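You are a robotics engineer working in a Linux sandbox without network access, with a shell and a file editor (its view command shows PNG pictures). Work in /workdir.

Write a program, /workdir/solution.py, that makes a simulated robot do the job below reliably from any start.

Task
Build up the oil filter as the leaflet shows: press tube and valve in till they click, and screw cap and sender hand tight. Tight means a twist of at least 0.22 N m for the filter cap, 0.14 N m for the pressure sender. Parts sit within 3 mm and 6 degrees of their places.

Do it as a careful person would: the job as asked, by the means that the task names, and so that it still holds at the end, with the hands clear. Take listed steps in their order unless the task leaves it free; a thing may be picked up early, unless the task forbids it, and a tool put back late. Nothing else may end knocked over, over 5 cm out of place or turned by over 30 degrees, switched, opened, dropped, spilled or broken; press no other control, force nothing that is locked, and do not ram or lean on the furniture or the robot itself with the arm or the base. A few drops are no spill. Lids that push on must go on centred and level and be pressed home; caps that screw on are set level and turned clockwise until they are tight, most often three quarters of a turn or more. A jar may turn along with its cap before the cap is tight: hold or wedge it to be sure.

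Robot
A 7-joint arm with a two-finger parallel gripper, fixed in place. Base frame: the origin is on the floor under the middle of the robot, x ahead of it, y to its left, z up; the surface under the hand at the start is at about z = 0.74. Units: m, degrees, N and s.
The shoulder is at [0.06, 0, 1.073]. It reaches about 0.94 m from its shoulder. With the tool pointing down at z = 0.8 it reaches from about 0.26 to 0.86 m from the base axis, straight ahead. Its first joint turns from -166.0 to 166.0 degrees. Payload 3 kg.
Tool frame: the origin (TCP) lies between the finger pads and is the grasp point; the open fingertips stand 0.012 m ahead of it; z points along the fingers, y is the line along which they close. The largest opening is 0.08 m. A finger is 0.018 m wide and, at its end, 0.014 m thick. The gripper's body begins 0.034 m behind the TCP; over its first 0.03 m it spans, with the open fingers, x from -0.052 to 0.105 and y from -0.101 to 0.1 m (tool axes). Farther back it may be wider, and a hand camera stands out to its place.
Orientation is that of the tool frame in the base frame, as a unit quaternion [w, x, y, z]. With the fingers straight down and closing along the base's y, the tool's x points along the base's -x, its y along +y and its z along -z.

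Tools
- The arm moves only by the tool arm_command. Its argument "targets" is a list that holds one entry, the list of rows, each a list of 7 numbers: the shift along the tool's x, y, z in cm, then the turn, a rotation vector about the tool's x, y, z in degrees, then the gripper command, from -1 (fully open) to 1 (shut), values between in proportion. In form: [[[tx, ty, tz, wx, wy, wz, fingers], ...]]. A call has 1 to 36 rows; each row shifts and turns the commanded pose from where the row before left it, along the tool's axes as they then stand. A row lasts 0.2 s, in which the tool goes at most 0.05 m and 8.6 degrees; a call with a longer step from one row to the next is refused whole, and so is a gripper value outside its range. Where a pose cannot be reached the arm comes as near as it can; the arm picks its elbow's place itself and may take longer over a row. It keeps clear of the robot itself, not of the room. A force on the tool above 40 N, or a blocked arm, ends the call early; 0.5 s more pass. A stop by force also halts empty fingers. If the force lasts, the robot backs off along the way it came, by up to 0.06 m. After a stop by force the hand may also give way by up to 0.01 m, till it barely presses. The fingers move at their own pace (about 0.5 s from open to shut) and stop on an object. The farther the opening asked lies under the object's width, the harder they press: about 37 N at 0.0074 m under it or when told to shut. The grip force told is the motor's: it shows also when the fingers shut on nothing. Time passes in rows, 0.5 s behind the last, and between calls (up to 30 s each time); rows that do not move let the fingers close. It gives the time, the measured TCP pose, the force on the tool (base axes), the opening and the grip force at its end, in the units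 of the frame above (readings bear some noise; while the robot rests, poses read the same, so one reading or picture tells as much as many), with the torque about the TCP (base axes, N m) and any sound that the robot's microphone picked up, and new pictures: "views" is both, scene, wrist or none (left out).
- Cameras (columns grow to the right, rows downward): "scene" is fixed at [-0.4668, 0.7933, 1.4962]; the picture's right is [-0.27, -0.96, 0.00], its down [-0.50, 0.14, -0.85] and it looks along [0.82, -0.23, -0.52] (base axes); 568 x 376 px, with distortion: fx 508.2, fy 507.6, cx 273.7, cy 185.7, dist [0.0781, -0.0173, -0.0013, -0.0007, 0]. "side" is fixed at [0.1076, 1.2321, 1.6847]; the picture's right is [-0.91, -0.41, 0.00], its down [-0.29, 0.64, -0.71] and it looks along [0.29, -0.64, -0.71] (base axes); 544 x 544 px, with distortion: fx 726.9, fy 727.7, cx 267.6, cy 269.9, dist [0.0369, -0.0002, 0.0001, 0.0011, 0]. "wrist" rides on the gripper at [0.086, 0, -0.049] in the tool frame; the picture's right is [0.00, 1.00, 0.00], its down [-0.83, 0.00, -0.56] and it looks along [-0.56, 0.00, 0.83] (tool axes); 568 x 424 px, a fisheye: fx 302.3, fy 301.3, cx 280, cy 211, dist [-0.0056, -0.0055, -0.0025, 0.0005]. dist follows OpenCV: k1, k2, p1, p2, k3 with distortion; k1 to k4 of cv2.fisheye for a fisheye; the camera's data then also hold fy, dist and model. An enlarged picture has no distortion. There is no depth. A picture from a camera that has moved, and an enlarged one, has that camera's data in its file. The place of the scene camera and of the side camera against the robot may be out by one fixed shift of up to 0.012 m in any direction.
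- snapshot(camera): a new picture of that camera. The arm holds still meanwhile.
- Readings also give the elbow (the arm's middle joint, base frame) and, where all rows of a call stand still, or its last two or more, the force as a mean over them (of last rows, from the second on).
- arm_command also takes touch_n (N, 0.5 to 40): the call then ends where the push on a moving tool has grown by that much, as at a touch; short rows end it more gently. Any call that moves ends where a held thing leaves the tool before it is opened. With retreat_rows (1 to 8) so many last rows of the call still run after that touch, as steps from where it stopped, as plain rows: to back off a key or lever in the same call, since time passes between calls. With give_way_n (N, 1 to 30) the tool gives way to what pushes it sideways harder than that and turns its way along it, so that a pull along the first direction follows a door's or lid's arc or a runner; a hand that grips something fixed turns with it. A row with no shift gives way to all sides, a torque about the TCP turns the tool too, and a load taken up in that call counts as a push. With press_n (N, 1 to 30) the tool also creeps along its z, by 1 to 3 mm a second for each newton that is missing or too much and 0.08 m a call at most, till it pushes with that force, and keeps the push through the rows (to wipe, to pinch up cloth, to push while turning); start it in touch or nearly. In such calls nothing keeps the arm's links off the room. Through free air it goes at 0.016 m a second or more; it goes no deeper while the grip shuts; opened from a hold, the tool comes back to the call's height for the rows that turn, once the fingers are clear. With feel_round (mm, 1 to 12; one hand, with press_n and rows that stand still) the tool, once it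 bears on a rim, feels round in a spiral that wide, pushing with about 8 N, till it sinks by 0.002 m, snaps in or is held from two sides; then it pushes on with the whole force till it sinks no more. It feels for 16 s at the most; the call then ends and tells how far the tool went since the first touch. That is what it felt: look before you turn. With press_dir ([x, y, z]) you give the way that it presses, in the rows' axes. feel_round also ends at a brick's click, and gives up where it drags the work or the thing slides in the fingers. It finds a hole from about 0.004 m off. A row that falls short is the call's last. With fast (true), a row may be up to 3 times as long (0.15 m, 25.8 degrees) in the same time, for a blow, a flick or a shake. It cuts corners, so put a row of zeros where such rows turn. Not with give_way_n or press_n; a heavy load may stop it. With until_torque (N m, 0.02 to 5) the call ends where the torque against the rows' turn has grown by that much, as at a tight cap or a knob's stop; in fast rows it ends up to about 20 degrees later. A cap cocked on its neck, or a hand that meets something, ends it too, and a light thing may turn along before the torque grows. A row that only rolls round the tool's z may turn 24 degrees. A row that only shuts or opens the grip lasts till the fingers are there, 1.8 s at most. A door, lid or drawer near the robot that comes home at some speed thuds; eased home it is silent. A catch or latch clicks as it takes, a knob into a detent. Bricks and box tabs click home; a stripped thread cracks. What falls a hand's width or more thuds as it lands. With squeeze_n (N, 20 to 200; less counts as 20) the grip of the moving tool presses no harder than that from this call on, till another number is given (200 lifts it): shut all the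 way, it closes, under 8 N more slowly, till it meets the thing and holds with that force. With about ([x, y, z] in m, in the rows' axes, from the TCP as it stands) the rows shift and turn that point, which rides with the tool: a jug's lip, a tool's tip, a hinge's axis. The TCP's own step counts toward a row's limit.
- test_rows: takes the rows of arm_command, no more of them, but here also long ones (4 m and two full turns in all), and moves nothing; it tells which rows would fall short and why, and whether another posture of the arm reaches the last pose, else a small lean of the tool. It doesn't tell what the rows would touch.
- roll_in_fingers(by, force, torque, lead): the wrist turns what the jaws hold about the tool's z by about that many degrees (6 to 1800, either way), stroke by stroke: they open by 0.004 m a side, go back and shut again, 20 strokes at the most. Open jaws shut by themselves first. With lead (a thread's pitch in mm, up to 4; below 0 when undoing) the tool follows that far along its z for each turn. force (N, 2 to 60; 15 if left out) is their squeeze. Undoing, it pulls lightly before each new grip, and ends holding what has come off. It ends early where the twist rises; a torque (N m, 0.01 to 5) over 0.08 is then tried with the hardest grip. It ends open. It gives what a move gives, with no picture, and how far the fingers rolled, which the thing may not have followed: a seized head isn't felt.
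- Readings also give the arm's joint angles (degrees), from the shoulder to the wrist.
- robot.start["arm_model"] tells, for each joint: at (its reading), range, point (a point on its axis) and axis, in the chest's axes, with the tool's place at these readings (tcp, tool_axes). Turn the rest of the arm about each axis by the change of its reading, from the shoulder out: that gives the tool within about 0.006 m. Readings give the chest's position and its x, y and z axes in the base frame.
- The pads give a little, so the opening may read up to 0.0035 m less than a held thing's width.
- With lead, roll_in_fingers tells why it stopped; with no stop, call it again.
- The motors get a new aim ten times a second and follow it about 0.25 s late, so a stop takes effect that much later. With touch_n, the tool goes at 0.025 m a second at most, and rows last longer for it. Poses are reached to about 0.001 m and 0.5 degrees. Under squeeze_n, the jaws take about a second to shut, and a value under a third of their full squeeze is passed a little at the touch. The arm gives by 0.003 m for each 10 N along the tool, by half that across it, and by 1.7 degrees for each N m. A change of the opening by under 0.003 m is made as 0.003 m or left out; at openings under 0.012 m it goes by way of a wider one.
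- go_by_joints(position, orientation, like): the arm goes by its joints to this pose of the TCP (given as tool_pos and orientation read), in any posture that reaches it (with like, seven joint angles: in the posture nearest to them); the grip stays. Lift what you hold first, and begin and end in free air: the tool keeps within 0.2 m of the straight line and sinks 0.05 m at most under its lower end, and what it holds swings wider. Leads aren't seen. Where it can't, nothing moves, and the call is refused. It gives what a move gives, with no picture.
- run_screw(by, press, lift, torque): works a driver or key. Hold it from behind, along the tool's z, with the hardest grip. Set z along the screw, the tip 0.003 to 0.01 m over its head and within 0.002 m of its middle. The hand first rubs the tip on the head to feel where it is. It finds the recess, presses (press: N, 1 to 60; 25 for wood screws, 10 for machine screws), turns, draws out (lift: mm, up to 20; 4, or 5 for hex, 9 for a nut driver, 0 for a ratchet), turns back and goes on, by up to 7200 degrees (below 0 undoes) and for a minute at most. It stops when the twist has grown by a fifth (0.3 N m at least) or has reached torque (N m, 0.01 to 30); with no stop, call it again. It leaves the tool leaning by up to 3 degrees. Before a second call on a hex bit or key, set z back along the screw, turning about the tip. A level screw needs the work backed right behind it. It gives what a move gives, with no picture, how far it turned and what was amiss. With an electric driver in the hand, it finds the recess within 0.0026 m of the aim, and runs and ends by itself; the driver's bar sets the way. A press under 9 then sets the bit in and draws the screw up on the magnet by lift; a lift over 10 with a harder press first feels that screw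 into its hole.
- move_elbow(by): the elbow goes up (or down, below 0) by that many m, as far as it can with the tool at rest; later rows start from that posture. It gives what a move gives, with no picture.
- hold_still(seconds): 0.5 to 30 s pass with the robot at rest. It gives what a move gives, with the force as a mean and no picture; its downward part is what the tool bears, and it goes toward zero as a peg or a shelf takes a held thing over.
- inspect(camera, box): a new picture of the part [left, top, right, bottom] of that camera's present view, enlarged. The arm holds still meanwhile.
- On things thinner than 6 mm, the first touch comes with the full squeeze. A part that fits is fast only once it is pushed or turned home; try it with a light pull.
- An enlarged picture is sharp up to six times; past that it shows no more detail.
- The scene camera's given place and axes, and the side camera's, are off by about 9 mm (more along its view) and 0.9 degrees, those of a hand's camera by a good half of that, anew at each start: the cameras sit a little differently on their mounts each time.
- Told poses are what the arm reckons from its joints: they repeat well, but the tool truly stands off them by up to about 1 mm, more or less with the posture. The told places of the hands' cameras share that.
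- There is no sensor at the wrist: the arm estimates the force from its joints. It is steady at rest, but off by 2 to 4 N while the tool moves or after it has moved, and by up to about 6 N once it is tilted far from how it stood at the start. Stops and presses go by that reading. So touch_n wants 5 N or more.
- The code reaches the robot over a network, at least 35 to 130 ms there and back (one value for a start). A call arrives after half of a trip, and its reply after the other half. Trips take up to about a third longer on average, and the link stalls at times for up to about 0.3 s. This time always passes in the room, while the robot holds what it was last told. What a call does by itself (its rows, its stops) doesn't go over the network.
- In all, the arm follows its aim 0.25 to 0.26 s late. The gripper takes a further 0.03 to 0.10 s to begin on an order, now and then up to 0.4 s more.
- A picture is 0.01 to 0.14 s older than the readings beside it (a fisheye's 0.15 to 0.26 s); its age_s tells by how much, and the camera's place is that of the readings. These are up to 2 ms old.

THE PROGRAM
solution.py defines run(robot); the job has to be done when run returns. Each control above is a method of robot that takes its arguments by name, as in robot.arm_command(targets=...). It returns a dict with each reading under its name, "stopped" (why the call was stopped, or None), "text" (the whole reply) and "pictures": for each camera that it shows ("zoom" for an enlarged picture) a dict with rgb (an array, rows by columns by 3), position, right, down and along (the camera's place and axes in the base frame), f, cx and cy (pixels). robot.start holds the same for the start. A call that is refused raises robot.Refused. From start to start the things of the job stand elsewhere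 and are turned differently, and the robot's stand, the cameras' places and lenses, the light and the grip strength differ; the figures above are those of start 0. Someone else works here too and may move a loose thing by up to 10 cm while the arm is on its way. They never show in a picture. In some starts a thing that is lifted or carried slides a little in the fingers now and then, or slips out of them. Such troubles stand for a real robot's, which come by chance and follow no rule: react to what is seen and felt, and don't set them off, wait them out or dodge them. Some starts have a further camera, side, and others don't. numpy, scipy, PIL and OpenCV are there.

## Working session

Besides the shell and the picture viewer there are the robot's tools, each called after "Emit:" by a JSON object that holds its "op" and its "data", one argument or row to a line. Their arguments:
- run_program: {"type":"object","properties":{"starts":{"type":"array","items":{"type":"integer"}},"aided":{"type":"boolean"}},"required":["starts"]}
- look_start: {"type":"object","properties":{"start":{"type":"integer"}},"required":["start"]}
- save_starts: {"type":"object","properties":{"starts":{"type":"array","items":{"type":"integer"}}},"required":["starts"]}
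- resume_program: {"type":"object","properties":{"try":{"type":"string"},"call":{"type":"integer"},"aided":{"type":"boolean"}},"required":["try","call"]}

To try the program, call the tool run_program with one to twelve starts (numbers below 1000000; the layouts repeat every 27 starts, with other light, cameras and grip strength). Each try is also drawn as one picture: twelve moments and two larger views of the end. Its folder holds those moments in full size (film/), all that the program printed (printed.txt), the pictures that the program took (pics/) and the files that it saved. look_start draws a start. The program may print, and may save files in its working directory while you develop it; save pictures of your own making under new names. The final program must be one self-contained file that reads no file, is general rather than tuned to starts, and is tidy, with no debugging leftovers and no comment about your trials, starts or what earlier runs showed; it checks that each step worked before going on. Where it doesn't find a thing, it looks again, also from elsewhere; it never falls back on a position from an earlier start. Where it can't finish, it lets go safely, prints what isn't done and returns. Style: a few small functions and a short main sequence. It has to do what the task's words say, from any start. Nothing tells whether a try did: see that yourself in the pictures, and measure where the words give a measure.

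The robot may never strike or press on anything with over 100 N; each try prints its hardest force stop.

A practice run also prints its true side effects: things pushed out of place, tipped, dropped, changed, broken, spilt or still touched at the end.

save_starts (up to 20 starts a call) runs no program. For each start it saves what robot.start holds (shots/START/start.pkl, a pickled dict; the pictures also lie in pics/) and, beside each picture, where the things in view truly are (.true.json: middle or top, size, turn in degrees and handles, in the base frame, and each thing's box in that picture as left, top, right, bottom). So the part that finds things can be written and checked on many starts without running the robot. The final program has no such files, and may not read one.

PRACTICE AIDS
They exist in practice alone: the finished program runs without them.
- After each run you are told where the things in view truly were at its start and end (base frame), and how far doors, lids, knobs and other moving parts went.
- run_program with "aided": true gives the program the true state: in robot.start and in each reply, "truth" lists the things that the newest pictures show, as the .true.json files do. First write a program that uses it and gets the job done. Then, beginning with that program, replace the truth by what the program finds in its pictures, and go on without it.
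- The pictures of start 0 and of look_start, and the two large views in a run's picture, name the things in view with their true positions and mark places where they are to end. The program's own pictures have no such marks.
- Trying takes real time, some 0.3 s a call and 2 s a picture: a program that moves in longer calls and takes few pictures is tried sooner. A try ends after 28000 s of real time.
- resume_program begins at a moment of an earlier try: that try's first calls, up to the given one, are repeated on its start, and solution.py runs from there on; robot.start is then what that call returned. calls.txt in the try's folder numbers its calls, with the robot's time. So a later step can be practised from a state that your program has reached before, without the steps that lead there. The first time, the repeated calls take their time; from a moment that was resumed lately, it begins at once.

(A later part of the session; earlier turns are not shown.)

```bash
cd /workdir; ls; ls src; wc -l src/*.py; cat src/i_carry.py
```

```text
bench_load.py
bl1.py
bl2.py
bl3.py
cal0.pkl
dbg.py
debug.txt
dev.py
devlib.py
dl.sh
e1.py
ed.py
errs.py
exp_common.py
exp_fmt.py
exp_run.sh
final.py
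g1.py
g2.py
g3.py
g3b.py
g4.py
k1.py
k2.py
k3.py
k4.py
lib0.py
mk.sh
mont.py
p1.py
p10.py
p11.py
p12.py
p13.py
p14.py
p15.py
p16.py
p17.py
p2.py
p3.py
p4.py
p5.py
p6.py
p7.py
p8.py
p9.py
pics
prof
q1.py
q2.py
q3.py
q4.py
q5.py
q6.py
resume.py
runs
sanity.py
shots
solution.py
solution_047.py
solution_049.py
src
src_037
src_046
src_047
src_049
src_050
src_old
start0
summ.py
t1.py
u1.py
u2.py
u3.py
u4.py
u5.py
v
x1.py
x10.py
x2.py
x3.py
x4.py
x5.py
x6.py
x7.py
x8.py
x9.py
y1.py
y2.py
y3.py
y4.py
y5.py
y6.py
y7.py
z1.py
z2.py
z3.py
z4.py
z5.py
z6.py
z7.py
z8.py
z9.py
a_base.py
b_shapes.py
c_models.py
d_view.py
f_arm.py
g_move.py
h_find.py
i_carry.py
j_job.py
  157 src/a_base.py
  140 src/b_shapes.py
  119 src/c_models.py
  256 src/d_view.py
  113 src/f_arm.py
  169 src/g_move.py
  250 src/h_find.py
  178 src/i_carry.py
  288 src/j_job.py
 1670 total


# ---------------------------------------------------------------- taking and carrying the parts

def easiest(arm, bench, pose, hold, opening, cloud, most=180):
    """The most comfortable tool pose with this hold on a round thing in this pose, turned round it by so many
    degrees at the most: its comfort, and the pose."""
    best = (0.0, None)
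    for spin in sorted(range(-most, most + 1, 10), key=abs):
        tool, cost = pose @ Pose(R=turn(Z, spin)) @ hold, abs(spin) / 1000
        if tool.z[2] < 0.1 and abs(tool.R[2, 1]) < 0.55 and best[0] < 1 - cost:
            best = max(best, (comfort(arm, bench, tool, opening, cloud) * (1 - cost), tool), key=first)
    return best


def plan(arm, bench, part, holds, target):
    """The best way to take the part and have it at the target: its comfort, the hold, and the tool's poses
    here and there."""
    best, pose, cloud = (0.0, None, None, None), squared(part, bench.places[part]), bench.cloud(part)
    for hold, liking in zip(holds, np.linspace(1, 0.8, len(holds))):
        if best[0] < 0.9 * liking:
            ease, take = easiest(arm, bench, pose, hold, hold.opening, cloud)
            if ease * liking > best[0]:
                ease_there, give = easiest(arm, bench, squared(part, target), hold, hold.width + 2 * MM, cloud)
                best = max(best, (min(ease, ease_there) * liking, hold, take, give), key=first)
    return best


def pick(arm, bench, part, hold, take):
    """Takes the part in this hold, with the tool in this pose, and lifts it."""
    pose = bench.places[part]
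    arm.grip(OPEN)
    travel(arm, bench, take.shifted(HOVER * Z))
    view = arm.look(pose @ part.middle, 0.025 + 0.8 * part.radius)
    seen, edges = fit(part, pose, Pose(pose.p), (3, 3, 0, 0, 0, 0), [view], bench.others(part), (1, 1, 0, 0, 0, 0))
    debug("hover", edges, (seen.p - pose.p) * 1000, err(part, seen))
    if edges < 0.45:
        raise Trouble("it is no longer where it was")
    take, bench.places[part] = take.shifted(seen.p - pose.p), seen
    bench.misses.append(take)
    arm.grip(hold.opening)
    descend(arm, take)
    if arm.pose.p[2] > take.p[2] + 3 * MM:
        raise Trouble("the hand met something")
    arm.grip(0, 20)
    debug("grip", arm.width, hold.width, (arm.pose.p - take.p) * 1000, arm.force)
    if abs(arm.width - hold.width) > 2.5 * MM + 0.08 * hold.width:
        raise Trouble("the fingers did not close on it")
    bench.misses.remove(take)
    arm.load, arm.hold, arm.held = part, hold, arm.pose.inv @ seen
    arm.grip(0, part.squeeze)
    arm.shift(HOVER * Z, 0.015)
    check_load(arm)


def check_load(arm):
    if arm.width < arm.hold.width / 2:
        arm.load = None
        raise Trouble("it slipped out of the fingers")


def see_load(arm, bench):
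    """Measures how the part sits in the fingers: near where it was, or else slid or swung between the pads; the ring
    may also tip about its cord. Returns how far the housing then seems off its place."""
    part, pads, found = arm.load, arm.pose @ Pose(6 * MM * Z), []
    check_load(arm)
    view = arm.look(arm.pose @ arm.held @ (part.middle / 2), 0.035 + 0.8 * part.radius)
    across, tips = (0, (0, 20, -20)) if part is RING else (2, (0,))
    searches = [(2, 3, 0, 0)] + [(12, 10, swing, tip) for swing in (0, 20, -20, 40, -40) for tip in tips]
    for slide, sway, swing, tip in searches:
        guess = pads @ Pose(R=turn(Y, swing) @ turn(X, tip)) @ pads.inv @ arm.pose @ arm.held
        reach = (slide, across, slide, sway * (part is RING), sway, 0)
        seen, edges = fit(part, guess, pads, reach, [view], bench.others(part), (0.4, 0.15, 0.4, 0.4, 0.4, 0.4))
        found.append((edges - 0.008 * slide - 0.002 * abs(swing), seen))
        if len(found) > 1 and max(map(first, found)) > 0.75:
            break
    merit, seen = max(found, key=first)
    housing, in_front = bench.places[HOUSING], [(part, seen), *bench.others(part, HOUSING)]
    there, shown = align(HOUSING, housing, ANY_WAY[:2] / 10, [view], MM, in_front, 4)
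    debug("load", merit, np.array([f[0] for f in found]), "tool mm", (arm.pose @ arm.held).step_to(seen)[:3] @ arm.pose.R * 1000, "deg", angle_between((arm.pose @ arm.held).z, seen.z), "housing", shown, (there.p - housing.p)[:2] * 1000, err(part, seen))
    if merit < 0.52:
        raise Trouble("it is not seen in the fingers")
    arm.held = arm.pose.inv @ seen
    return (there.p - housing.p) * (shown > 0.6)


def release(arm, opening):
    arm.ease_off()
    arm.load = None
    arm.grip(min(OPEN, opening))


def put_down(arm, bench, tool):
    """Sets the load down with the tool in about this pose."""
    part = arm.load
    travel(arm, bench, tool.shifted(HOVER * Z))
    check_load(arm)
    descend(arm, tool.shifted(-MM * Z))
    bench.places[part] = arm.pose @ arm.held
    release(arm, arm.hold.opening)
    arm.shift(HOVER * Z, 0.015)


# ---------------------------------------------------------------- freeing parts that are hemmed in

def hemmed_in(arm, bench, part, pose):
    """Whether the part will be hard to take in this pose, once those before it are in."""
    earlier = PARTS[:PARTS.index(part)]
    cloud = np.vstack([bench.cloud(part, *earlier), *[bench.seat(other) @ other.skin for other in earlier]])
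    return all(easiest(arm, bench, squared(part, pose), hold, hold.opening, cloud)[0] < 0.25 for hold in part.holds)


def open_spots(bench, part, middle, reach):
    """Places on the table round a point, the most open and handy first."""
    cloud, cells = bench.cloud(part)[::7], bench.ground(middle, reach, 0.02)
    room = np.linalg.norm(cells[:, None, :2] - cloud[cloud[:, 2] > bench.height + 0.004, :2], axis=2).min(1)
    room = np.minimum(room, depth_in(bench.top, cells)).clip(0, 0.13)
    return cells[np.argsort(0.2 * np.abs(np.linalg.norm(cells[:, :2], axis=1) - 0.58) - room)]


def carry_aside(arm, bench, part):
    """Sets the part down in the open, upright or on its side, if the hand can get at it; whether it could.
    One that stands on its head is tipped till it falls on its side, and the ring is set down aslant to fall flat."""
    pose, cloud = squared(part, bench.places[part]), bench.cloud(part)
    holds = [hold for hold in part.holds + part.spare_holds
             if easiest(arm, bench, pose, hold, hold.opening, cloud)[0] > 0.15]
    rest = Pose() if pose.z[2] > 0.9 else part.rests[0]
    tipped = RING.leaning(55) if part is RING else part.leaning(115) if pose.z[2] < -0.9 else rest
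    debug("aside", part.name, len(holds))
    spots = open_spots(bench, part, bench.places[HOUSING].p, 0.26)[:30:10] if holds else []
    for spot, yaw in product(spots, (180, 120, -120, 0)):
        place = Pose(spot, turn(Z, bearing(spot) + yaw))
        ease, hold, take, give = plan(arm, bench, part, holds, place @ tipped)
        debug("aside", part.name, spot, yaw, ease, hold and (hold.p * 1000, hold.z, hold.width))
        if ease > 0.1 and not hemmed_in(arm, bench, part, place @ rest):
            pick(arm, bench, part, hold, take)
            put_down(arm, bench, give)
            return True
    return False


def drag_aside(arm, bench, part):
    """Draws the part towards the open under the tips of the shut fingers, if they can get at it; whether they could.
    They bear on its top, or on the low side of a ring that leans."""
    pose, cloud = bench.places[part], bench.cloud(part)
    skin = pose @ part.skin
    spot = skin[skin[:, 2] < skin[:, 2].min() + 5 * MM] if part is RING else skin
    top = spot[spot[:, 2] > spot[:, 2].max() - 1.5 * MM].mean(0)
    cloud = cloud[np.linalg.norm(cloud - top, axis=1) < 0.4]
    tall = cloud[(cloud[:, 2] > skin[:, 2].min() + 3 * MM) & (np.linalg.norm(cloud - top, axis=1) < 0.2)]
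    for spot in open_spots(bench, part, top, 0.1)[:40]:
        steps = np.linspace(0, 1, 21)[:, None] * (spot - top) * [1, 1, 0]
        gaps = np.array([part.distance(pose.inv @ (tall - step)).min(initial=4 * MM) for step in steps])
        if (gaps < np.maximum.accumulate(gaps) - MM).any():
            continue
        passed = np.vstack([cloud - step for step in steps[::4]])
        for tips in (fingertips(), fingertips(30, 8), fingertips(-12, 7)):
            ease, tool = easiest(arm, bench, Pose(top, frame(Z, top)), tips, 0, passed)
            debug("drag", part.name, ease, steps[-1])
            if ease > 0.1:
                touch_with_fingertips(arm, bench, tool)
                arm.press(6, steps[-1])
                arm.shift(HOVER * Z, 0.015)
                return True
    return False


def make_room(arm, bench, found):
    """Moves aside a part that is hemmed in, or else one beside it; whether anything was moved."""
    places = bench.places
    movable = [part for part in found if part is not RING or places[RING].z[2] < 0.95]
    stuck = [part for part in movable if hemmed_in(arm, bench, part, places[part])
             and measure(arm, bench, part, found[part]) and hemmed_in(arm, bench, part, places[part])]
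    beside = [part for part in movable if part not in stuck and any(
        np.linalg.norm(places[part].p - places[other].p) < 0.04 + part.radius + other.radius for other in stuck)]
    return (any(carry_aside(arm, bench, part) for part in stuck)
            or any(measure(arm, bench, part, found[part]) and carry_aside(arm, bench, part) for part in beside)
            or any(drag_aside(arm, bench, part) for part in stuck))
```

```bash
cd /workdir; cat src/a_base.py src/g_move.py
```

```text
"""Builds up the oil filter in the leaflet's order: tube, element, valve, ring, cap, sender.

The things are modelled as simple shapes, which are sought by colour in the pictures of the hand's camera and then
fitted to their edges. Each part is taken, measured in the fingers, set in, made fast and looked at on its seat.
"""
import re
from collections import namedtuple
from contextlib import suppress
from functools import cached_property, lru_cache
from itertools import product
from operator import itemgetter

import cv2
import numpy as np
from scipy import ndimage
from scipy.optimize import least_squares
from scipy.spatial import ConvexHull
from scipy.spatial.transform import Rotation

MM = 0.001
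X, Y, Z = np.eye(3)
first = itemgetter(0)


class Trouble(Exception):
    """A step did not work out."""


class NoWay(Trouble):
    """The arm cannot get where it is wanted."""


class NotSeen(Trouble):
    def __init__(self, name):
        super().__init__(name + " was not found")


# ---------------------------------------------------------------- geometry

def unit(v):
    v = np.asarray(v, float)
    return v / np.linalg.norm(v, axis=-1, keepdims=True)


def turn(axis, degrees):
    return Rotation.from_rotvec(unit(axis) * np.radians(degrees)).as_matrix()


def heading(degrees):
    return np.array([np.cos(np.radians(degrees)), np.sin(np.radians(degrees)), 0.0])


def bearing(v):
    return float(np.degrees(np.arctan2(v[1], v[0])))


def frame(z, x):
    """The axes whose third is z and whose first is as near to x as can be."""
    z = unit(z)
    x = unit(x - z * (z @ x))
    return np.column_stack([x, np.cross(z, x), z])


class Pose:
    """A place p and axes R; pose @ pose chains them, pose @ points maps points."""

    def __init__(self, p=(0, 0, 0), R=np.eye(3)):
        self.p, self.R = np.array(p, float), np.array(R, float)

    def __matmul__(self, other):
        if isinstance(other, Pose):
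            return Pose(self.p + self.R @ other.p, self.R @ other.R)
        return np.asarray(other) @ self.R.T + self.p

    @property
    def inv(self):
        return Pose(-self.R.T @ self.p, self.R.T)

    @property
    def z(self):
        return self.R[:, 2]

    def shifted(self, by):
        return Pose(self.p + by, self.R)

    def nudged(self, step):
        """Shifted by step[:3] and turned about its own place by the rotation vector step[3:]."""
        return Pose(self.p + step[:3], Rotation.from_rotvec(step[3:]).as_matrix() @ self.R)

    def aimed(self, z):
        """Turned the shortest way till its third axis is z."""
        return Pose(self.p, Rotation.align_vectors([z], [self.z])[0].as_matrix() @ self.R)

    def step_to(self, other):
        return np.r_[other.p - self.p, Rotation.from_matrix(other.R @ self.R.T).as_rotvec()]


def hand_axes(yaw, tilt=0.0):
    """Fingers down with the camera facing along yaw, then tipped forward by tilt."""
    return turn(Z, yaw) @ turn(Y, -tilt) @ np.diag([-1.0, 1.0, -1.0])


# ---------------------------------------------------------------- kinematics

class Kinematics:
    def __init__(self, start):
        model, chest = start["arm_model"], np.array(start["chest position"])
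        self.zero = np.radians(model["at"])
        self.low, self.high = np.radians(model["range"]).T
        self.points, self.axes = np.array(model["point"]) + chest, unit(model["axis"])
        tool_axes = Rotation.from_matrix(np.array(model["tool_axes"]).T).as_matrix()
        self.tool = Pose(np.array(model["tcp"]) + chest, tool_axes)
        self.shoulder = self.points[1]

    def chain(self, q):
        """The tool's pose, and a point and the axis of each joint."""
        turns = Rotation.from_rotvec(self.axes * (q - self.zero)[:, None]).as_matrix()
        link, points, axes = Pose(), [], []
        for point, axis, R in zip(self.points, self.axes, turns):
            points.append(link @ point)
            axes.append(link.R @ axis)
            link = link @ Pose(point - R @ point, R)
        return link @ self.tool, np.array(points), np.array(axes)

    def margin(self, q):
        """Degrees left to the nearest joint limit."""
        return float(np.degrees(np.minimum(q - self.low, self.high - q).min()))

    def solve(self, goal, q, ease=True):
        """Joint angles near q that reach the goal, or None; ease lets them drift off their limits."""
        weights = np.r_[1, 1, 1, 0.3, 0.3, 0.3]
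        for i in range(60):
            tool, points, axes = self.chain(q)
            error = tool.step_to(goal) * weights
            if np.linalg.norm(error) < 2e-4 and (i > 14 or not ease):
                return q
            J = np.vstack([np.cross(axes, tool.p - points).T, axes.T]) * weights[:, None]
            inverse = J.T @ np.linalg.inv(J @ J.T + 1e-4 * np.eye(6))
            step = inverse @ error
            if ease and i < 14:
                push = np.maximum(0, self.low + 0.6 - q) - np.maximum(0, q - self.high + 0.6)
                push[[2, 4]] -= q[[2, 4]] * [0.25, 0.05]
                step += push - inverse @ (J @ push)
            q = np.clip(q + step * min(1, 0.4 / np.abs(step).max()), self.low, self.high)
        return None

    def posture(self, goal):
        """An elbow-up posture for the goal, or None."""
        wrist = goal.p - 0.2 * goal.z - self.shoulder
        if np.linalg.norm(wrist) > 0.8:
            return None
        q = np.radians([bearing(wrist), 15, 0, 115, 0, 50, 0])
        tool = self.chain(q)[0]
        offset = tool.R.T @ goal.aimed(tool.z).R[:, 0]
        middle = (self.low[6] + self.high[6]) / 2
        q[6] = (np.arctan2(offset[1], offset[0]) - middle + np.pi) % (2 * np.pi) - np.pi + middle
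        return self.solve(goal, np.clip(q, self.low, self.high))


# ---------------------------------------------------------------- moving among the things

HOVER = 0.07


def depth_in(hull, P):
    return -(P[..., :2] @ hull.equations[:, :2].T + hull.equations[:, 2]).max(-1)


class Bench:
    """What is known of the table: its height, the outline of its top, the places of the things, points on whatever
    else is on it, and the bounds within which there is no wall. Of the work: how the parts stand on their seats,
    how often one has been moved aside, and the tool's poses in which a grip has failed."""

    def __init__(self, arm):
        self.height, self.places, self.clutter = 0.74, {}, np.zeros((0, 3))
        self.stands, self.moves, self.misses = {}, 0, []
        hand = arm.pose @ PALM.outline
        start = np.vstack([circle(np.zeros(3), 0.3)[0], *[hand + 0.03 * heading(45 * k) for k in range(8)]])
        self.top, self.bounds = ConvexHull(circle(arm.pose.p, 0.01)[0][:, :2]), ConvexHull(start[:, :2])

    def cells(self, low, high, step, place=Pose()):
        return (place @ lattice([*low, 0], [*high, step], step)[:, :, 0]) * [1, 1, 0] + self.height * Z

    def widen(self, view):
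        """Takes in the bare table that the view shows."""
        cells = self.cells((-1.2, -1.2), (1.2, 1.2), 0.01)
        bare = cells[ndimage.binary_erosion(view.shows(cells, "wood") > 0.6, iterations=3)][:, :2]
        self.top, self.bounds = (ConvexHull(np.vstack([hull.points[hull.vertices], bare]))
                                 for hull in (self.top, self.bounds))

    def in_reach(self, cells):
        """Those of the cells that are on the table and within the arm's reach."""
        return cells[(depth_in(self.top, cells) > -0.03) & (np.linalg.norm(cells[..., :2], axis=-1) < 0.95)]

    def room(self, P):
        """How far the points stay off the table and the bounds."""
        return min(P[:, 2].min() - self.height, depth_in(self.bounds, P).min())

    def ground(self, middle, reach, step):
        """Cells round a point, on the table or on the housing's plate."""
        cells = self.cells((-reach, -reach), (reach, reach), step, Pose(middle))
        cells = cells[np.linalg.norm((cells - middle)[..., :2], axis=2) < reach]
        cells[self.under(HOUSING, cells), 2] += HOUSING.pieces[0].z1
        return cells

    def under(self, shape, cells):
        """Which of the table's cells the shape's base covers."""
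        return shape.pieces[0].distance(self.places[shape].inv @ cells + 3 * MM * Z) < 0

    def seat(self, part):
        return Pose(self.places[HOUSING] @ part.seat)

    def others(self, *shapes):
        return [(shape, pose) for shape, pose in self.places.items() if shape not in shapes]

    def cloud(self, *without):
        return np.vstack([self.clutter, *[pose @ shape.skin for shape, pose in self.others(*without)]])

    def gap(self, shape, pose, cloud):
        """How far the shape stays off these and the cloud's points."""
        local = pose.inv @ cloud
        local = local[((local > shape.outline.min(0) - 0.03) & (local < shape.outline.max(0) + 0.03)).all(1)]
        return shape.distance(local).min(initial=self.room(pose @ shape.outline))

    def hand_room(self, tool, opening, cloud):
        """The room round the hand beyond the least that it needs."""
        return min(self.gap(PALM, tool, cloud) - 5 * MM, 4 * self.gap(fingers(opening), tool, cloud))

    def arm_room(self, joints, cloud):
        balls = np.linspace(joints[3], joints[5], 8)
        return np.linalg.norm(cloud[::5, None] - balls, axis=2).min(initial=self.room(balls)) - 0.075


def comfort(arm, bench, tool, opening, cloud, lift=HOVER):
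    """How well the hand can come straight down to this pose: below 0 not at all, 1 with room to spare."""
    if any(np.linalg.norm(tool.p - miss.p) < 5 * MM and tool.z @ miss.z > 0.96
           and abs(tool.R[:, 1] @ miss.R[:, 1]) > 0.96 for miss in bench.misses):
        return -1.0
    room = 1.0
    for height in np.arange(0, lift + 0.02, 0.02):
        room = min(room, bench.hand_room(tool.shifted(height * Z), opening, cloud) / 0.012)
        if room < 0:
            return room
    above = arm.kin.posture(tool.shifted(lift * Z))
    q = None if above is None else arm.kin.solve(tool, above, ease=False)
    if q is None:
        return -1.0
    slack = (min(arm.kin.margin(q), arm.kin.margin(above)) - 4) / 12
    return min(room, slack, bench.arm_room(arm.kin.chain(q)[1], cloud) / 0.02)


def way_is_free(arm, bench, start, end, cloud):
    """Whether the arm and its load stay clear from posture to posture."""
    for q in np.linspace(start, end, int(np.abs(end - start).max() / 0.07) + 2):
        tool, joints, _ = arm.kin.chain(q)
        load = bench.gap(arm.load, tool @ arm.held, cloud) if arm.load else 1
        if min(bench.hand_room(tool, OPEN, cloud), bench.arm_room(joints, cloud), load) < 0.012:
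            return False
    return True


def raised(tool, height):
    """The pose that much higher, and drawn towards the robot where that is much."""
    return tool.shifted(height * Z - max(0, height - 0.05) * 0.6 * heading(bearing(tool.p)))


def travel(arm, bench, goal):
    """Takes the tool to the goal, going over the things by no more than is needed."""
    cloud = bench.cloud(arm.load)
    for up, down in sorted(product((0, 0.05, 0.1, 0.17, 0.25), repeat=2), key=sum):
        start, end = raised(arm.aim, up), raised(goal, down)
        here, there = arm.kin.solve(start, arm.q, ease=False), arm.kin.posture(end)
        if here is None or there is None or not way_is_free(arm, bench, here, there, cloud):
            continue
        if up:
            arm.line(raised(arm.aim, min(up, 0.05)))
            arm.line(start)
        arm.swing(end, there)
        if down and not arm.stopped:
            arm.line(raised(goal, min(down, 0.05)))
            arm.line(goal)
        if arm.stopped:
            raise Trouble("the arm was stopped on its way: " + arm.stopped)
        return
    raise NoWay("there is no free way for the arm")


def go_to_see(arm, bench, target, distance, side=0, pitch=56, subject=None):
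    """Points the camera at the target, from about so many degrees to the side and above, where nothing
    but the subject hides it."""
    cloud = bench.cloud()
    blockers = [(shape, pose.inv) for shape, pose in bench.others(subject)
                if shape.distance(pose.inv @ target[None]) > 0.012]
    for more_side, more_pitch in sorted(product(range(-120, 121, 30), (0, 12, -12, 24, -24)),
                                        key=lambda more: abs(more[0]) + 2 * abs(more[1])):
        tool = Pose(R=hand_axes(bearing(target) + side + more_side, 55.8 - pitch - more_pitch))
        eye = target - distance * (tool @ CAMERA).z
        tool = tool.shifted(eye - tool @ CAMERA.p)
        if any(shape.hides(into @ target[None], into @ eye)[0] for shape, into in blockers):
            continue
        if bench.hand_room(tool, OPEN, cloud) > 0.02 and comfort(arm, bench, tool, OPEN, cloud, 0) > 0.4:
            return travel(arm, bench, tool)
    raise NoWay("there is no place to look from")


def descend(arm, tool):
    """Comes down to this pose, slowly towards the end, or else to a light touch."""
    arm.line(tool.shifted(0.012 * Z), 0.01, touch_n=8)
    if not arm.stopped:
        arm.line(tool, 2.5 * MM, touch_n=7)
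    if arm.stopped:
        arm.ease_off()


def fingertips(tilt=0, x=0):
    """The pose of a hand whose shut fingers touch the origin, x mm off the middle of their ends."""
    return Pose(R=hand_axes(0, tilt)) @ Pose(np.array([-x, 0, -12.2]) * MM)


def touch_with_fingertips(arm, bench, tool):
    """Brings the shut fingers down till they bear on something, with the tool in about this pose."""
    arm.grip(0, 20)
    travel(arm, bench, tool.shifted(HOVER * Z))
    arm.line(tool.shifted(0.01 * Z), 0.01, touch_n=8)
    if not arm.stopped:
        arm.line(tool.shifted(-0.01 * Z), 2 * MM, touch_n=7)
```

```bash
cd /workdir; cat src/f_arm.py src/j_job.py
```

```text
# ---------------------------------------------------------------- the arm

ROW_UNITS = np.repeat([100, 180 / np.pi], 3)
SWING = np.radians([60, 40, 60, 50, 60, 50, 180])


class Arm:
    """The robot's controls. pose is where the tool is, aim where it has been told to be;
    load is the part that it carries, hold how that was taken, and held its pose in the tool's frame;
    open_catches counts the clicks that are still to be heard."""

    def __init__(self, robot):
        self.robot, self.kin = robot, Kinematics(robot.start)
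        self.lens, self.mount, self.opening = robot.start["pictures"]["wrist"], CAMERA, OPEN
        seen = tones(self.lens["rgb"]).reshape(-1, 3)
        warmth = seen[:, 1] + seen[:, 2]
        self.table = np.median(seen[warmth > np.percentile(warmth, 97) - 0.25], axis=0)
        self.load, self.hold, self.held, self.open_catches = None, None, None, 0
        self.note(robot.start)
        self.aim = self.pose

    def note(self, reply):
        w, x, y, z = reply["orientation"]
        self.pose = Pose(reply["tool_pos"], Rotation.from_quat([x, y, z, w]).as_matrix())
        self.q, self.width = np.radians(reply["joint angles"]), reply["width"]
        self.force, self.torque = np.array(reply["force"]), np.array(reply["wrist_torque"])
        self.stopped = reply["stopped"]
        self.listen(reply)

    def listen(self, reply):
        for sound in re.findall("snap|click|pop", str(reply.get("heard"))):
            self.open_catches = max(0, self.open_catches + (1 if sound == "pop" else -1))

    def order(self, control, **arguments):
        try:
            self.note(control(**arguments))
        except self.robot.Refused as refusal:
            self.aim = self.pose
            raise NoWay(f"a move was refused: {refusal}") from refusal

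    def follow(self, poses, **options):
        """Leads the tool through the poses, one a row, till they end or it is stopped."""
        rows = []
        for pose in poses:
            row = np.round((self.aim.step_to(pose).reshape(2, 3) @ self.aim.R).ravel() * ROW_UNITS, 2)
            self.aim = self.aim @ Pose().nudged(row / ROW_UNITS)
            rows.append([*row.tolist(), float(np.clip(1 - 2 * self.opening / OPEN, -1, 1))])
        for i in range(0, len(rows), 36):
            self.order(self.robot.arm_command, targets=[rows[i:i + 36]], **options)
            if self.stopped:
                break
        if self.stopped or "press_n" in options:
            self.aim = self.pose

    def line(self, goal, pace=0.03, spin=7.0, rest=0, **options):
        """Moves the tool straight to the goal, by at most pace (m) and spin (degrees) a row."""
        whole = self.aim.step_to(goal)
        count = int(max(np.linalg.norm(whole[:3]) / pace, np.degrees(np.linalg.norm(whole[3:])) / spin)) + 1
        self.follow([self.aim.nudged(whole * k / count) for k in range(1, count + 1)] + [goal] * rest, **options)

    def shift(self, by, pace=0.03, **options):
        self.line(self.aim.shifted(by), pace, **options)

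    def swing(self, goal, q):
        """Moves by the joints to the goal, in the posture q. A stage that is refused is gone in short rows."""
        stages = np.linspace(self.q, q, int(np.abs((q - self.q) / SWING).max()) + 2)[1:]
        for pose, stage in zip([self.kin.chain(stage)[0] for stage in stages[:-1]] + [goal], stages):
            x, y, z, w = Rotation.from_matrix(pose.R).as_quat().tolist()
            try:
                self.order(self.robot.go_by_joints, position=pose.p.tolist(), orientation=[w, x, y, z],
                           like=np.degrees(stage).tolist())
            except NoWay:
                debug("REFUSED", np.degrees(self.q), np.degrees(stage), self.pose.p, pose.p, len(stages))
                steps = np.linspace(self.q, stage, int(np.degrees(np.abs(stage - self.q).sum()) / 2.5) + 2)
                self.follow([self.kin.chain(step)[0] for step in steps[1:-1]] + [pose])
                debug("ROWS", np.degrees(self.q), self.pose.p, self.stopped)
            self.aim = self.pose if self.stopped else pose
            if self.stopped:
                break

    def grip(self, opening, squeeze=200):
        self.opening = opening
        self.follow([self.aim] * 3, squeeze_n=squeeze)

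    def press(self, force, along=(0, 0, 0), **options):
        """Presses down with this force, while sliding along."""
        steps = np.linspace(np.zeros(3), along, int(np.linalg.norm(along) / (4 * MM)) + 6)
        down = (-self.aim.R[2]).tolist()
        self.follow([self.aim.shifted(step) for step in steps], press_n=force, press_dir=down, **options)

    def ease_off(self):
        """Lifts the tool till it no longer presses down."""
        for _ in range(4):
            if self.force[2] > 3:
                self.shift(self.force[2] * 0.4 * MM * Z, 3 * MM, rest=1)
        self.aim = self.pose

    def look(self, at=None, radius=None):
        """A picture of the hand's camera: all that it sees, or enlarged round a point."""
        if at is None:
            reply = self.robot.snapshot(camera="wrist")
        else:
            seen = (self.pose @ self.mount).inv @ at
            middle = lens_pixels(self.lens, seen)
            half = max(45, self.lens["f"] * np.arctan2(radius, np.linalg.norm(seen)))
            size = np.array(self.lens["rgb"].shape[1::-1])
            box = np.r_[np.clip(middle - half, 0, size - 20), np.clip(middle + half, 20, size)]
            reply = self.robot.inspect(camera="wrist", box=box.round().astype(int).tolist())
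        self.listen(reply)
        picture = reply["pictures"]["wrist" if at is None else "zoom"]
        return View(picture, self.pose.p, round(self.width, 3), self.mount, self.table)


# ---------------------------------------------------------------- putting the parts in

CLICKING = (TUBE, VALVE)


def let_in(bench, part):
    """Where the part is let go."""
    return Pose(bench.seat(part).p * [1, 1, 0] + (bench.height + (part.mouth if part is RING else part.sits)) * Z)


def load_height(arm, bench):
    return (arm.pose @ arm.held).p[2] - bench.height


def tool_for(arm, goal):
    """The nearest pose of the tool that has the load upright at the goal."""
    return Pose(goal, (arm.aim @ arm.held).aimed(Z).R) @ arm.held.inv


def line_up(arm, bench, give):
    """Brings the load over its seat, and down to just above where it goes in."""
    part, seat = arm.load, bench.seat(arm.load)
    tops = [(pose @ shape.outline)[:, 2].max() for shape, pose in bench.others(part)
            if np.linalg.norm((pose.p - seat.p)[:2]) < 0.01]
    low = bench.height + part.mouth + 5 * MM
    clear = max(tops + [low]) + 0.02
    travel(arm, bench, give.shifted((clear - (give @ arm.held).p[2]) * Z))
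    for height in (clear, low, low):
        x, y, _ = seat.p + see_load(arm, bench)
        if comfort(arm, bench, tool_for(arm, let_in(bench, part).p), arm.width, bench.cloud(part), 0.04) < -0.2:
            raise Trouble("it has slid too far in the fingers")
        arm.line(tool_for(arm, (x, y, height)), 0.01, 3, touch_n=8)
        if arm.stopped and load_height(arm, bench) > part.mouth + 0.01:
            raise Trouble("it met something on its way")


def lower(arm, bench):
    """Lowers the load till it bears, and feels for the hole if it may be on the rim."""
    part = arm.load
    arm.shift((part.seat[2] - 8 * MM - load_height(arm, bench)) * Z, 3 * MM, touch_n=7)
    debug("lowered", load_height(arm, bench) * 1000, arm.force, arm.open_catches)
    if load_height(arm, bench) > part.sits:
        arm.press(8, feel_round=4)
        debug("felt", load_height(arm, bench) * 1000, arm.force, arm.stopped, arm.pose.p)
    check_load(arm)
    if load_height(arm, bench) > part.sits + 3 * MM * ("sank" in str(arm.stopped)):
        raise Trouble("it did not go in")


def press_till_click(arm):
    """Presses down harder and harder, but no further once the hand skids aside."""
    start = arm.pose.p
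    for force in (12, 18, 24, 30, None):
        if not arm.open_catches or np.linalg.norm((arm.pose.p - start)[:2]) > 2.5 * MM:
            break
        if force:
            arm.press(force)
        else:
            arm.shift(-0.02 * Z, 3 * MM)
        debug(" press", force, arm.force, arm.pose.p * 1000, arm.open_catches)


def drop_ring(arm, bench):
    """Lets the ring go just over the element, with the fingers clear of the valve, and sees that it falls."""
    outward = heading(bearing(arm.pose.p - bench.seat(RING).p))
    arm.shift((RING.mouth - load_height(arm, bench)) * Z + 1.5 * MM * outward, 3 * MM)
    pose = arm.pose @ arm.held
    release(arm, 8 * MM)
    around = lattice([-3, -3, -3], [4, 4, 4], 3).reshape(-1, 3) * MM
    for _ in range(8):
        clings = likeness(RING, pose, around, [arm.look(pose.p, 0.07)], 300).max()
        debug("clings", clings)
        if clings < 0.3:
            return
        arm.follow([arm.aim.shifted(0.006 * Z), arm.aim] * 4)


def set_in(arm, bench, part):
    """Takes the part to its seat, presses it home if it is one that clicks, and lets go; whether it is fast."""
    ease, hold, take, give = plan(arm, bench, part, part.holds, let_in(bench, part))
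    debug("plan", ease, take and (round(bearing(-take.R[:, 0])), round(angle_between(take.z, -Z)), round(bearing(-give.R[:, 0])), round(angle_between(give.z, -Z))))
    if not ease:
        raise NoWay("the hand cannot get at it")
    pick(arm, bench, part, hold, take)
    line_up(arm, bench, give)
    if part is RING:
        drop_ring(arm, bench)
    else:
        lower(arm, bench)
        if part in CLICKING:
            press_till_click(arm)
        release(arm, hold.opening + 0.012)
        debug("released", arm.force, (arm.pose.p - arm.aim.p) * 1000)
    bench.places[part] = bench.seat(part)
    arm.shift(HOVER * Z, 0.012)
    return not arm.open_catches if part in CLICKING else part not in THREADS


def touch_down(arm, bench, part, spot, ways, most=180):
    """Sets the shut fingers on a spot of the part, in the easiest of these ways."""
    ease, tool = max((easiest(arm, bench, spot, way, 0, bench.cloud(part), most) for way in ways), key=first)
    debug("touch", ease)
    if not ease:
        raise NoWay("the hand cannot get at it")
    touch_with_fingertips(arm, bench, tool)


def push_home(arm, bench, part):
    """Presses a part onto its seat with the tips of the shut fingers."""
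    top = bench.places[part] @ (2 * part.middle)
    touch_down(arm, bench, part, Pose(top, frame(Z, top)), [fingertips()])
    if part in CLICKING:
        press_till_click(arm)
    else:
        arm.press(10)
    arm.shift(HOVER * Z, 0.012)
    return True


def wipe_down(arm, bench, ring):
    """Wipes the ring's high side off the top of the element or of the housing's neck, and down beside it."""
    pose = bench.places[ring]
    on_element = (pose @ ring.outline)[:, 2].max() > bench.height + 0.072
    edge, stroke, height = np.array((16.5, 8.5, 104) if on_element else (25, 4.5, 59)) * MM
    way = Pose(-edge * X) @ fingertips(12, -9)
    spot = Pose(bench.places[HOUSING].p + height * Z, frame(Z, pose.z))
    touch_down(arm, bench, ring, spot, [way, way @ Pose(R=turn(Z, 180))], 20)
    debug("wipe", arm.pose.p * 1000, arm.force)
    arm.press(5, stroke * heading(bearing(arm.pose.p - bench.seat(ring).p)))
    debug("wipe", arm.pose.p * 1000, arm.force)
    arm.press(6)
    debug("wipe", arm.pose.p * 1000, arm.force)
    arm.shift(HOVER * Z, 0.012)
    return True


# ---------------------------------------------------------------- screwing

# How a part is screwed: the hold and the opening round it, the pitch (m), and the twist to end with (N m).
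Thread = namedtuple("Thread", "hold opening pitch twist")
THREADS = {CAP: Thread(Pose(0.067 * Z, hand_axes(0)), OPEN, 3 * MM, 0.55),
           SENDER: Thread(Pose(0.027 * Z, hand_axes(0, -40)), 0.04, 1.6 * MM, 0.45)}


def stroke_yaws(arm, bench, part):
    """The longest run of yaws, clockwise, through which the hand can turn the part."""
    thread, cloud, runs = THREADS[part], bench.cloud(part), [[]]
    yaws = range(360, 0, -8)
    tools = [bench.seat(part) @ Pose(R=turn(Z, yaw)) @ thread.hold for yaw in yaws]
    free = [comfort(arm, bench, tool, thread.opening, cloud, 0.02) > 0.5 for tool in tools]
    for yaw, fine in zip([*yaws] * 2, free * 2):
        runs = runs[:-1] + [runs[-1] + [yaw]] if fine else runs + [[]]
    run = max(runs, key=len)[:35]
    debug("stroke", run[:1], len(run), bearing(bench.places[HOUSING].R[:, 0]))
    if len(run) < 8:
        raise NoWay("there is no room to turn it")
    return run


def tighten(arm, thread, idle):
    """Turns on by small steps; whether the twist grew enough, or the stalled part began to prise the fingers open."""
    narrowest = arm.width
    for _ in range(28):
        arm.line(Pose(arm.aim.p, turn(Z, -2) @ arm.aim.R), spin=1.01, rest=2)
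        narrowest = min(narrowest, arm.width)
        debug("   creep", arm.torque[2] - idle, arm.width, arm.force)
        if arm.torque[2] - idle > thread.twist or arm.width > narrowest + 1.5 * MM:
            return True
    return False


def screw(arm, bench, part):
    """Turns the part down stroke by stroke; whether it came tight."""
    thread, seat, yaws = THREADS[part], bench.seat(part), stroke_yaws(arm, bench, part)
    height, sink = bench.places[part].p[2] - seat.p[2], thread.pitch * 8 / 360

    def tools(heights):
        return [seat @ Pose(max(z, 0) * Z, turn(Z, yaw)) @ thread.hold for yaw, z in zip(yaws, heights)]

    arm.grip(thread.opening)
    travel(arm, bench, tools([height + HOVER])[0])
    arm.line(tools([height])[0], 0.01, touch_n=8)
    if arm.stopped:
        raise Trouble("the hand met something")
    stiff = tight = False
    for _ in range(int((height + 1.5 * thread.pitch) / sink / (len(yaws) - 1)) + 4):
        idle = arm.torque[2]
        arm.grip(0)
        if arm.width < thread.opening / 2:
            raise Trouble("the fingers did not close on it")
        if stiff:
            tight, stiff = tighten(arm, thread, idle), False
        else:
            arm.follow(tools(height - sink * np.arange(len(yaws))), until_torque=0.35)
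            stiff = bool(arm.stopped)
        turned = int((yaws[0] - bearing(-arm.aim.R[:, 0]) + 12) % 360 - 12) // 8
        height -= sink * turned
        debug(" stroke", turned * 8, height * 1000, arm.width, arm.force, arm.torque[2], (arm.stopped or "")[:50])
        closed = arm.torque[2]
        arm.grip(thread.opening)
        if tight:
            debug(" twist", closed - arm.torque[2])
        tight = tight and closed - arm.torque[2] > 0.6 * thread.twist
        if tight:
            break
        arm.follow(tools([height] * (max(turned, 0) + 1))[::-1])
    arm.shift(HOVER * Z, 0.012)
    return tight


# ---------------------------------------------------------------- the job

ATTEMPTS, MOVES_ASIDE = 10, 14


def find(arm, bench, part):
    """Finds the part, and moves aside what is hemmed in. If it is not seen, it is sought from more places."""
    loose, wider = PARTS[PARTS.index(part):], False
    while True:
        arm.grip(OPEN)
        found = survey(bench, loose, overview(arm, bench, wider), wider)
        if not measure(arm, bench, part, found.get(part, [])):
            if wider:
                raise NotSeen("the " + part.name)
            wider = True
        elif bench.moves < MOVES_ASIDE and make_room(arm, bench, found):
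            bench.moves += 1
        else:
            return


def let_go(arm, bench):
    """Puts back what the hand carries, and lifts the hand clear."""
    if arm.load and arm.width > arm.hold.width / 2:
        with suppress(Trouble):
            arm.shift(HOVER * Z, 0.012)
            return put_down(arm, bench, bench.places[arm.load] @ arm.held.inv)
    release(arm, arm.width + 0.012)
    arm.shift(HOVER * Z, 0.012)


def next_step(part, stand):
    """What is to be done with a part that stands like this on its seat."""
    if stand and part is RING:
        return wipe_down
    if not stand or stand.aside > 5 * MM:
        return set_in
    return screw if part in THREADS else push_home


def install(arm, bench, part):
    """Gets the part onto its seat and fast, looking at it after each attempt; whether that worked."""
    stand = bench.stands.get(part)
    arm.open_catches += part in CLICKING and not stand
    for _ in range(ATTEMPTS):
        debug("=====", part.name, next_step(part, stand).__name__, stand and np.array(stand) * 1000, "t", time.time() - T0)
        try:
            if not stand:
                find(arm, bench, part)
            fast = next_step(part, stand)(arm, bench, part)
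        except Trouble as trouble:
            print(f"{part.name}: {trouble}")
            debug("TROUBLE", trouble, arm.stopped)
            let_go(arm, bench)
            fast = False
        with suppress(Trouble):
            stand = bench.stands[part] = see_on_seat(arm, bench, part)
            if fast and stand and max(stand) < 3 * MM:
                debug("done", np.array(stand) * 1000)
                return True
    return False


def main(robot):
    arm = Arm(robot)
    bench, left = Bench(arm), list(PARTS)
    try:
        find_housing(arm, bench)
        while left and install(arm, bench, left[0]):
            if left.pop(0) is RING and arm.open_catches:
                left.insert(0, VALVE)  # a catch has let go: press again before the cap covers it
    except Trouble as trouble:
        print(trouble)
    if arm.open_catches:
        print("the tube or the valve has not been heard to click home")
    print("not done: " + ", ".join(part.name for part in left) if left else "the filter is built up")
```

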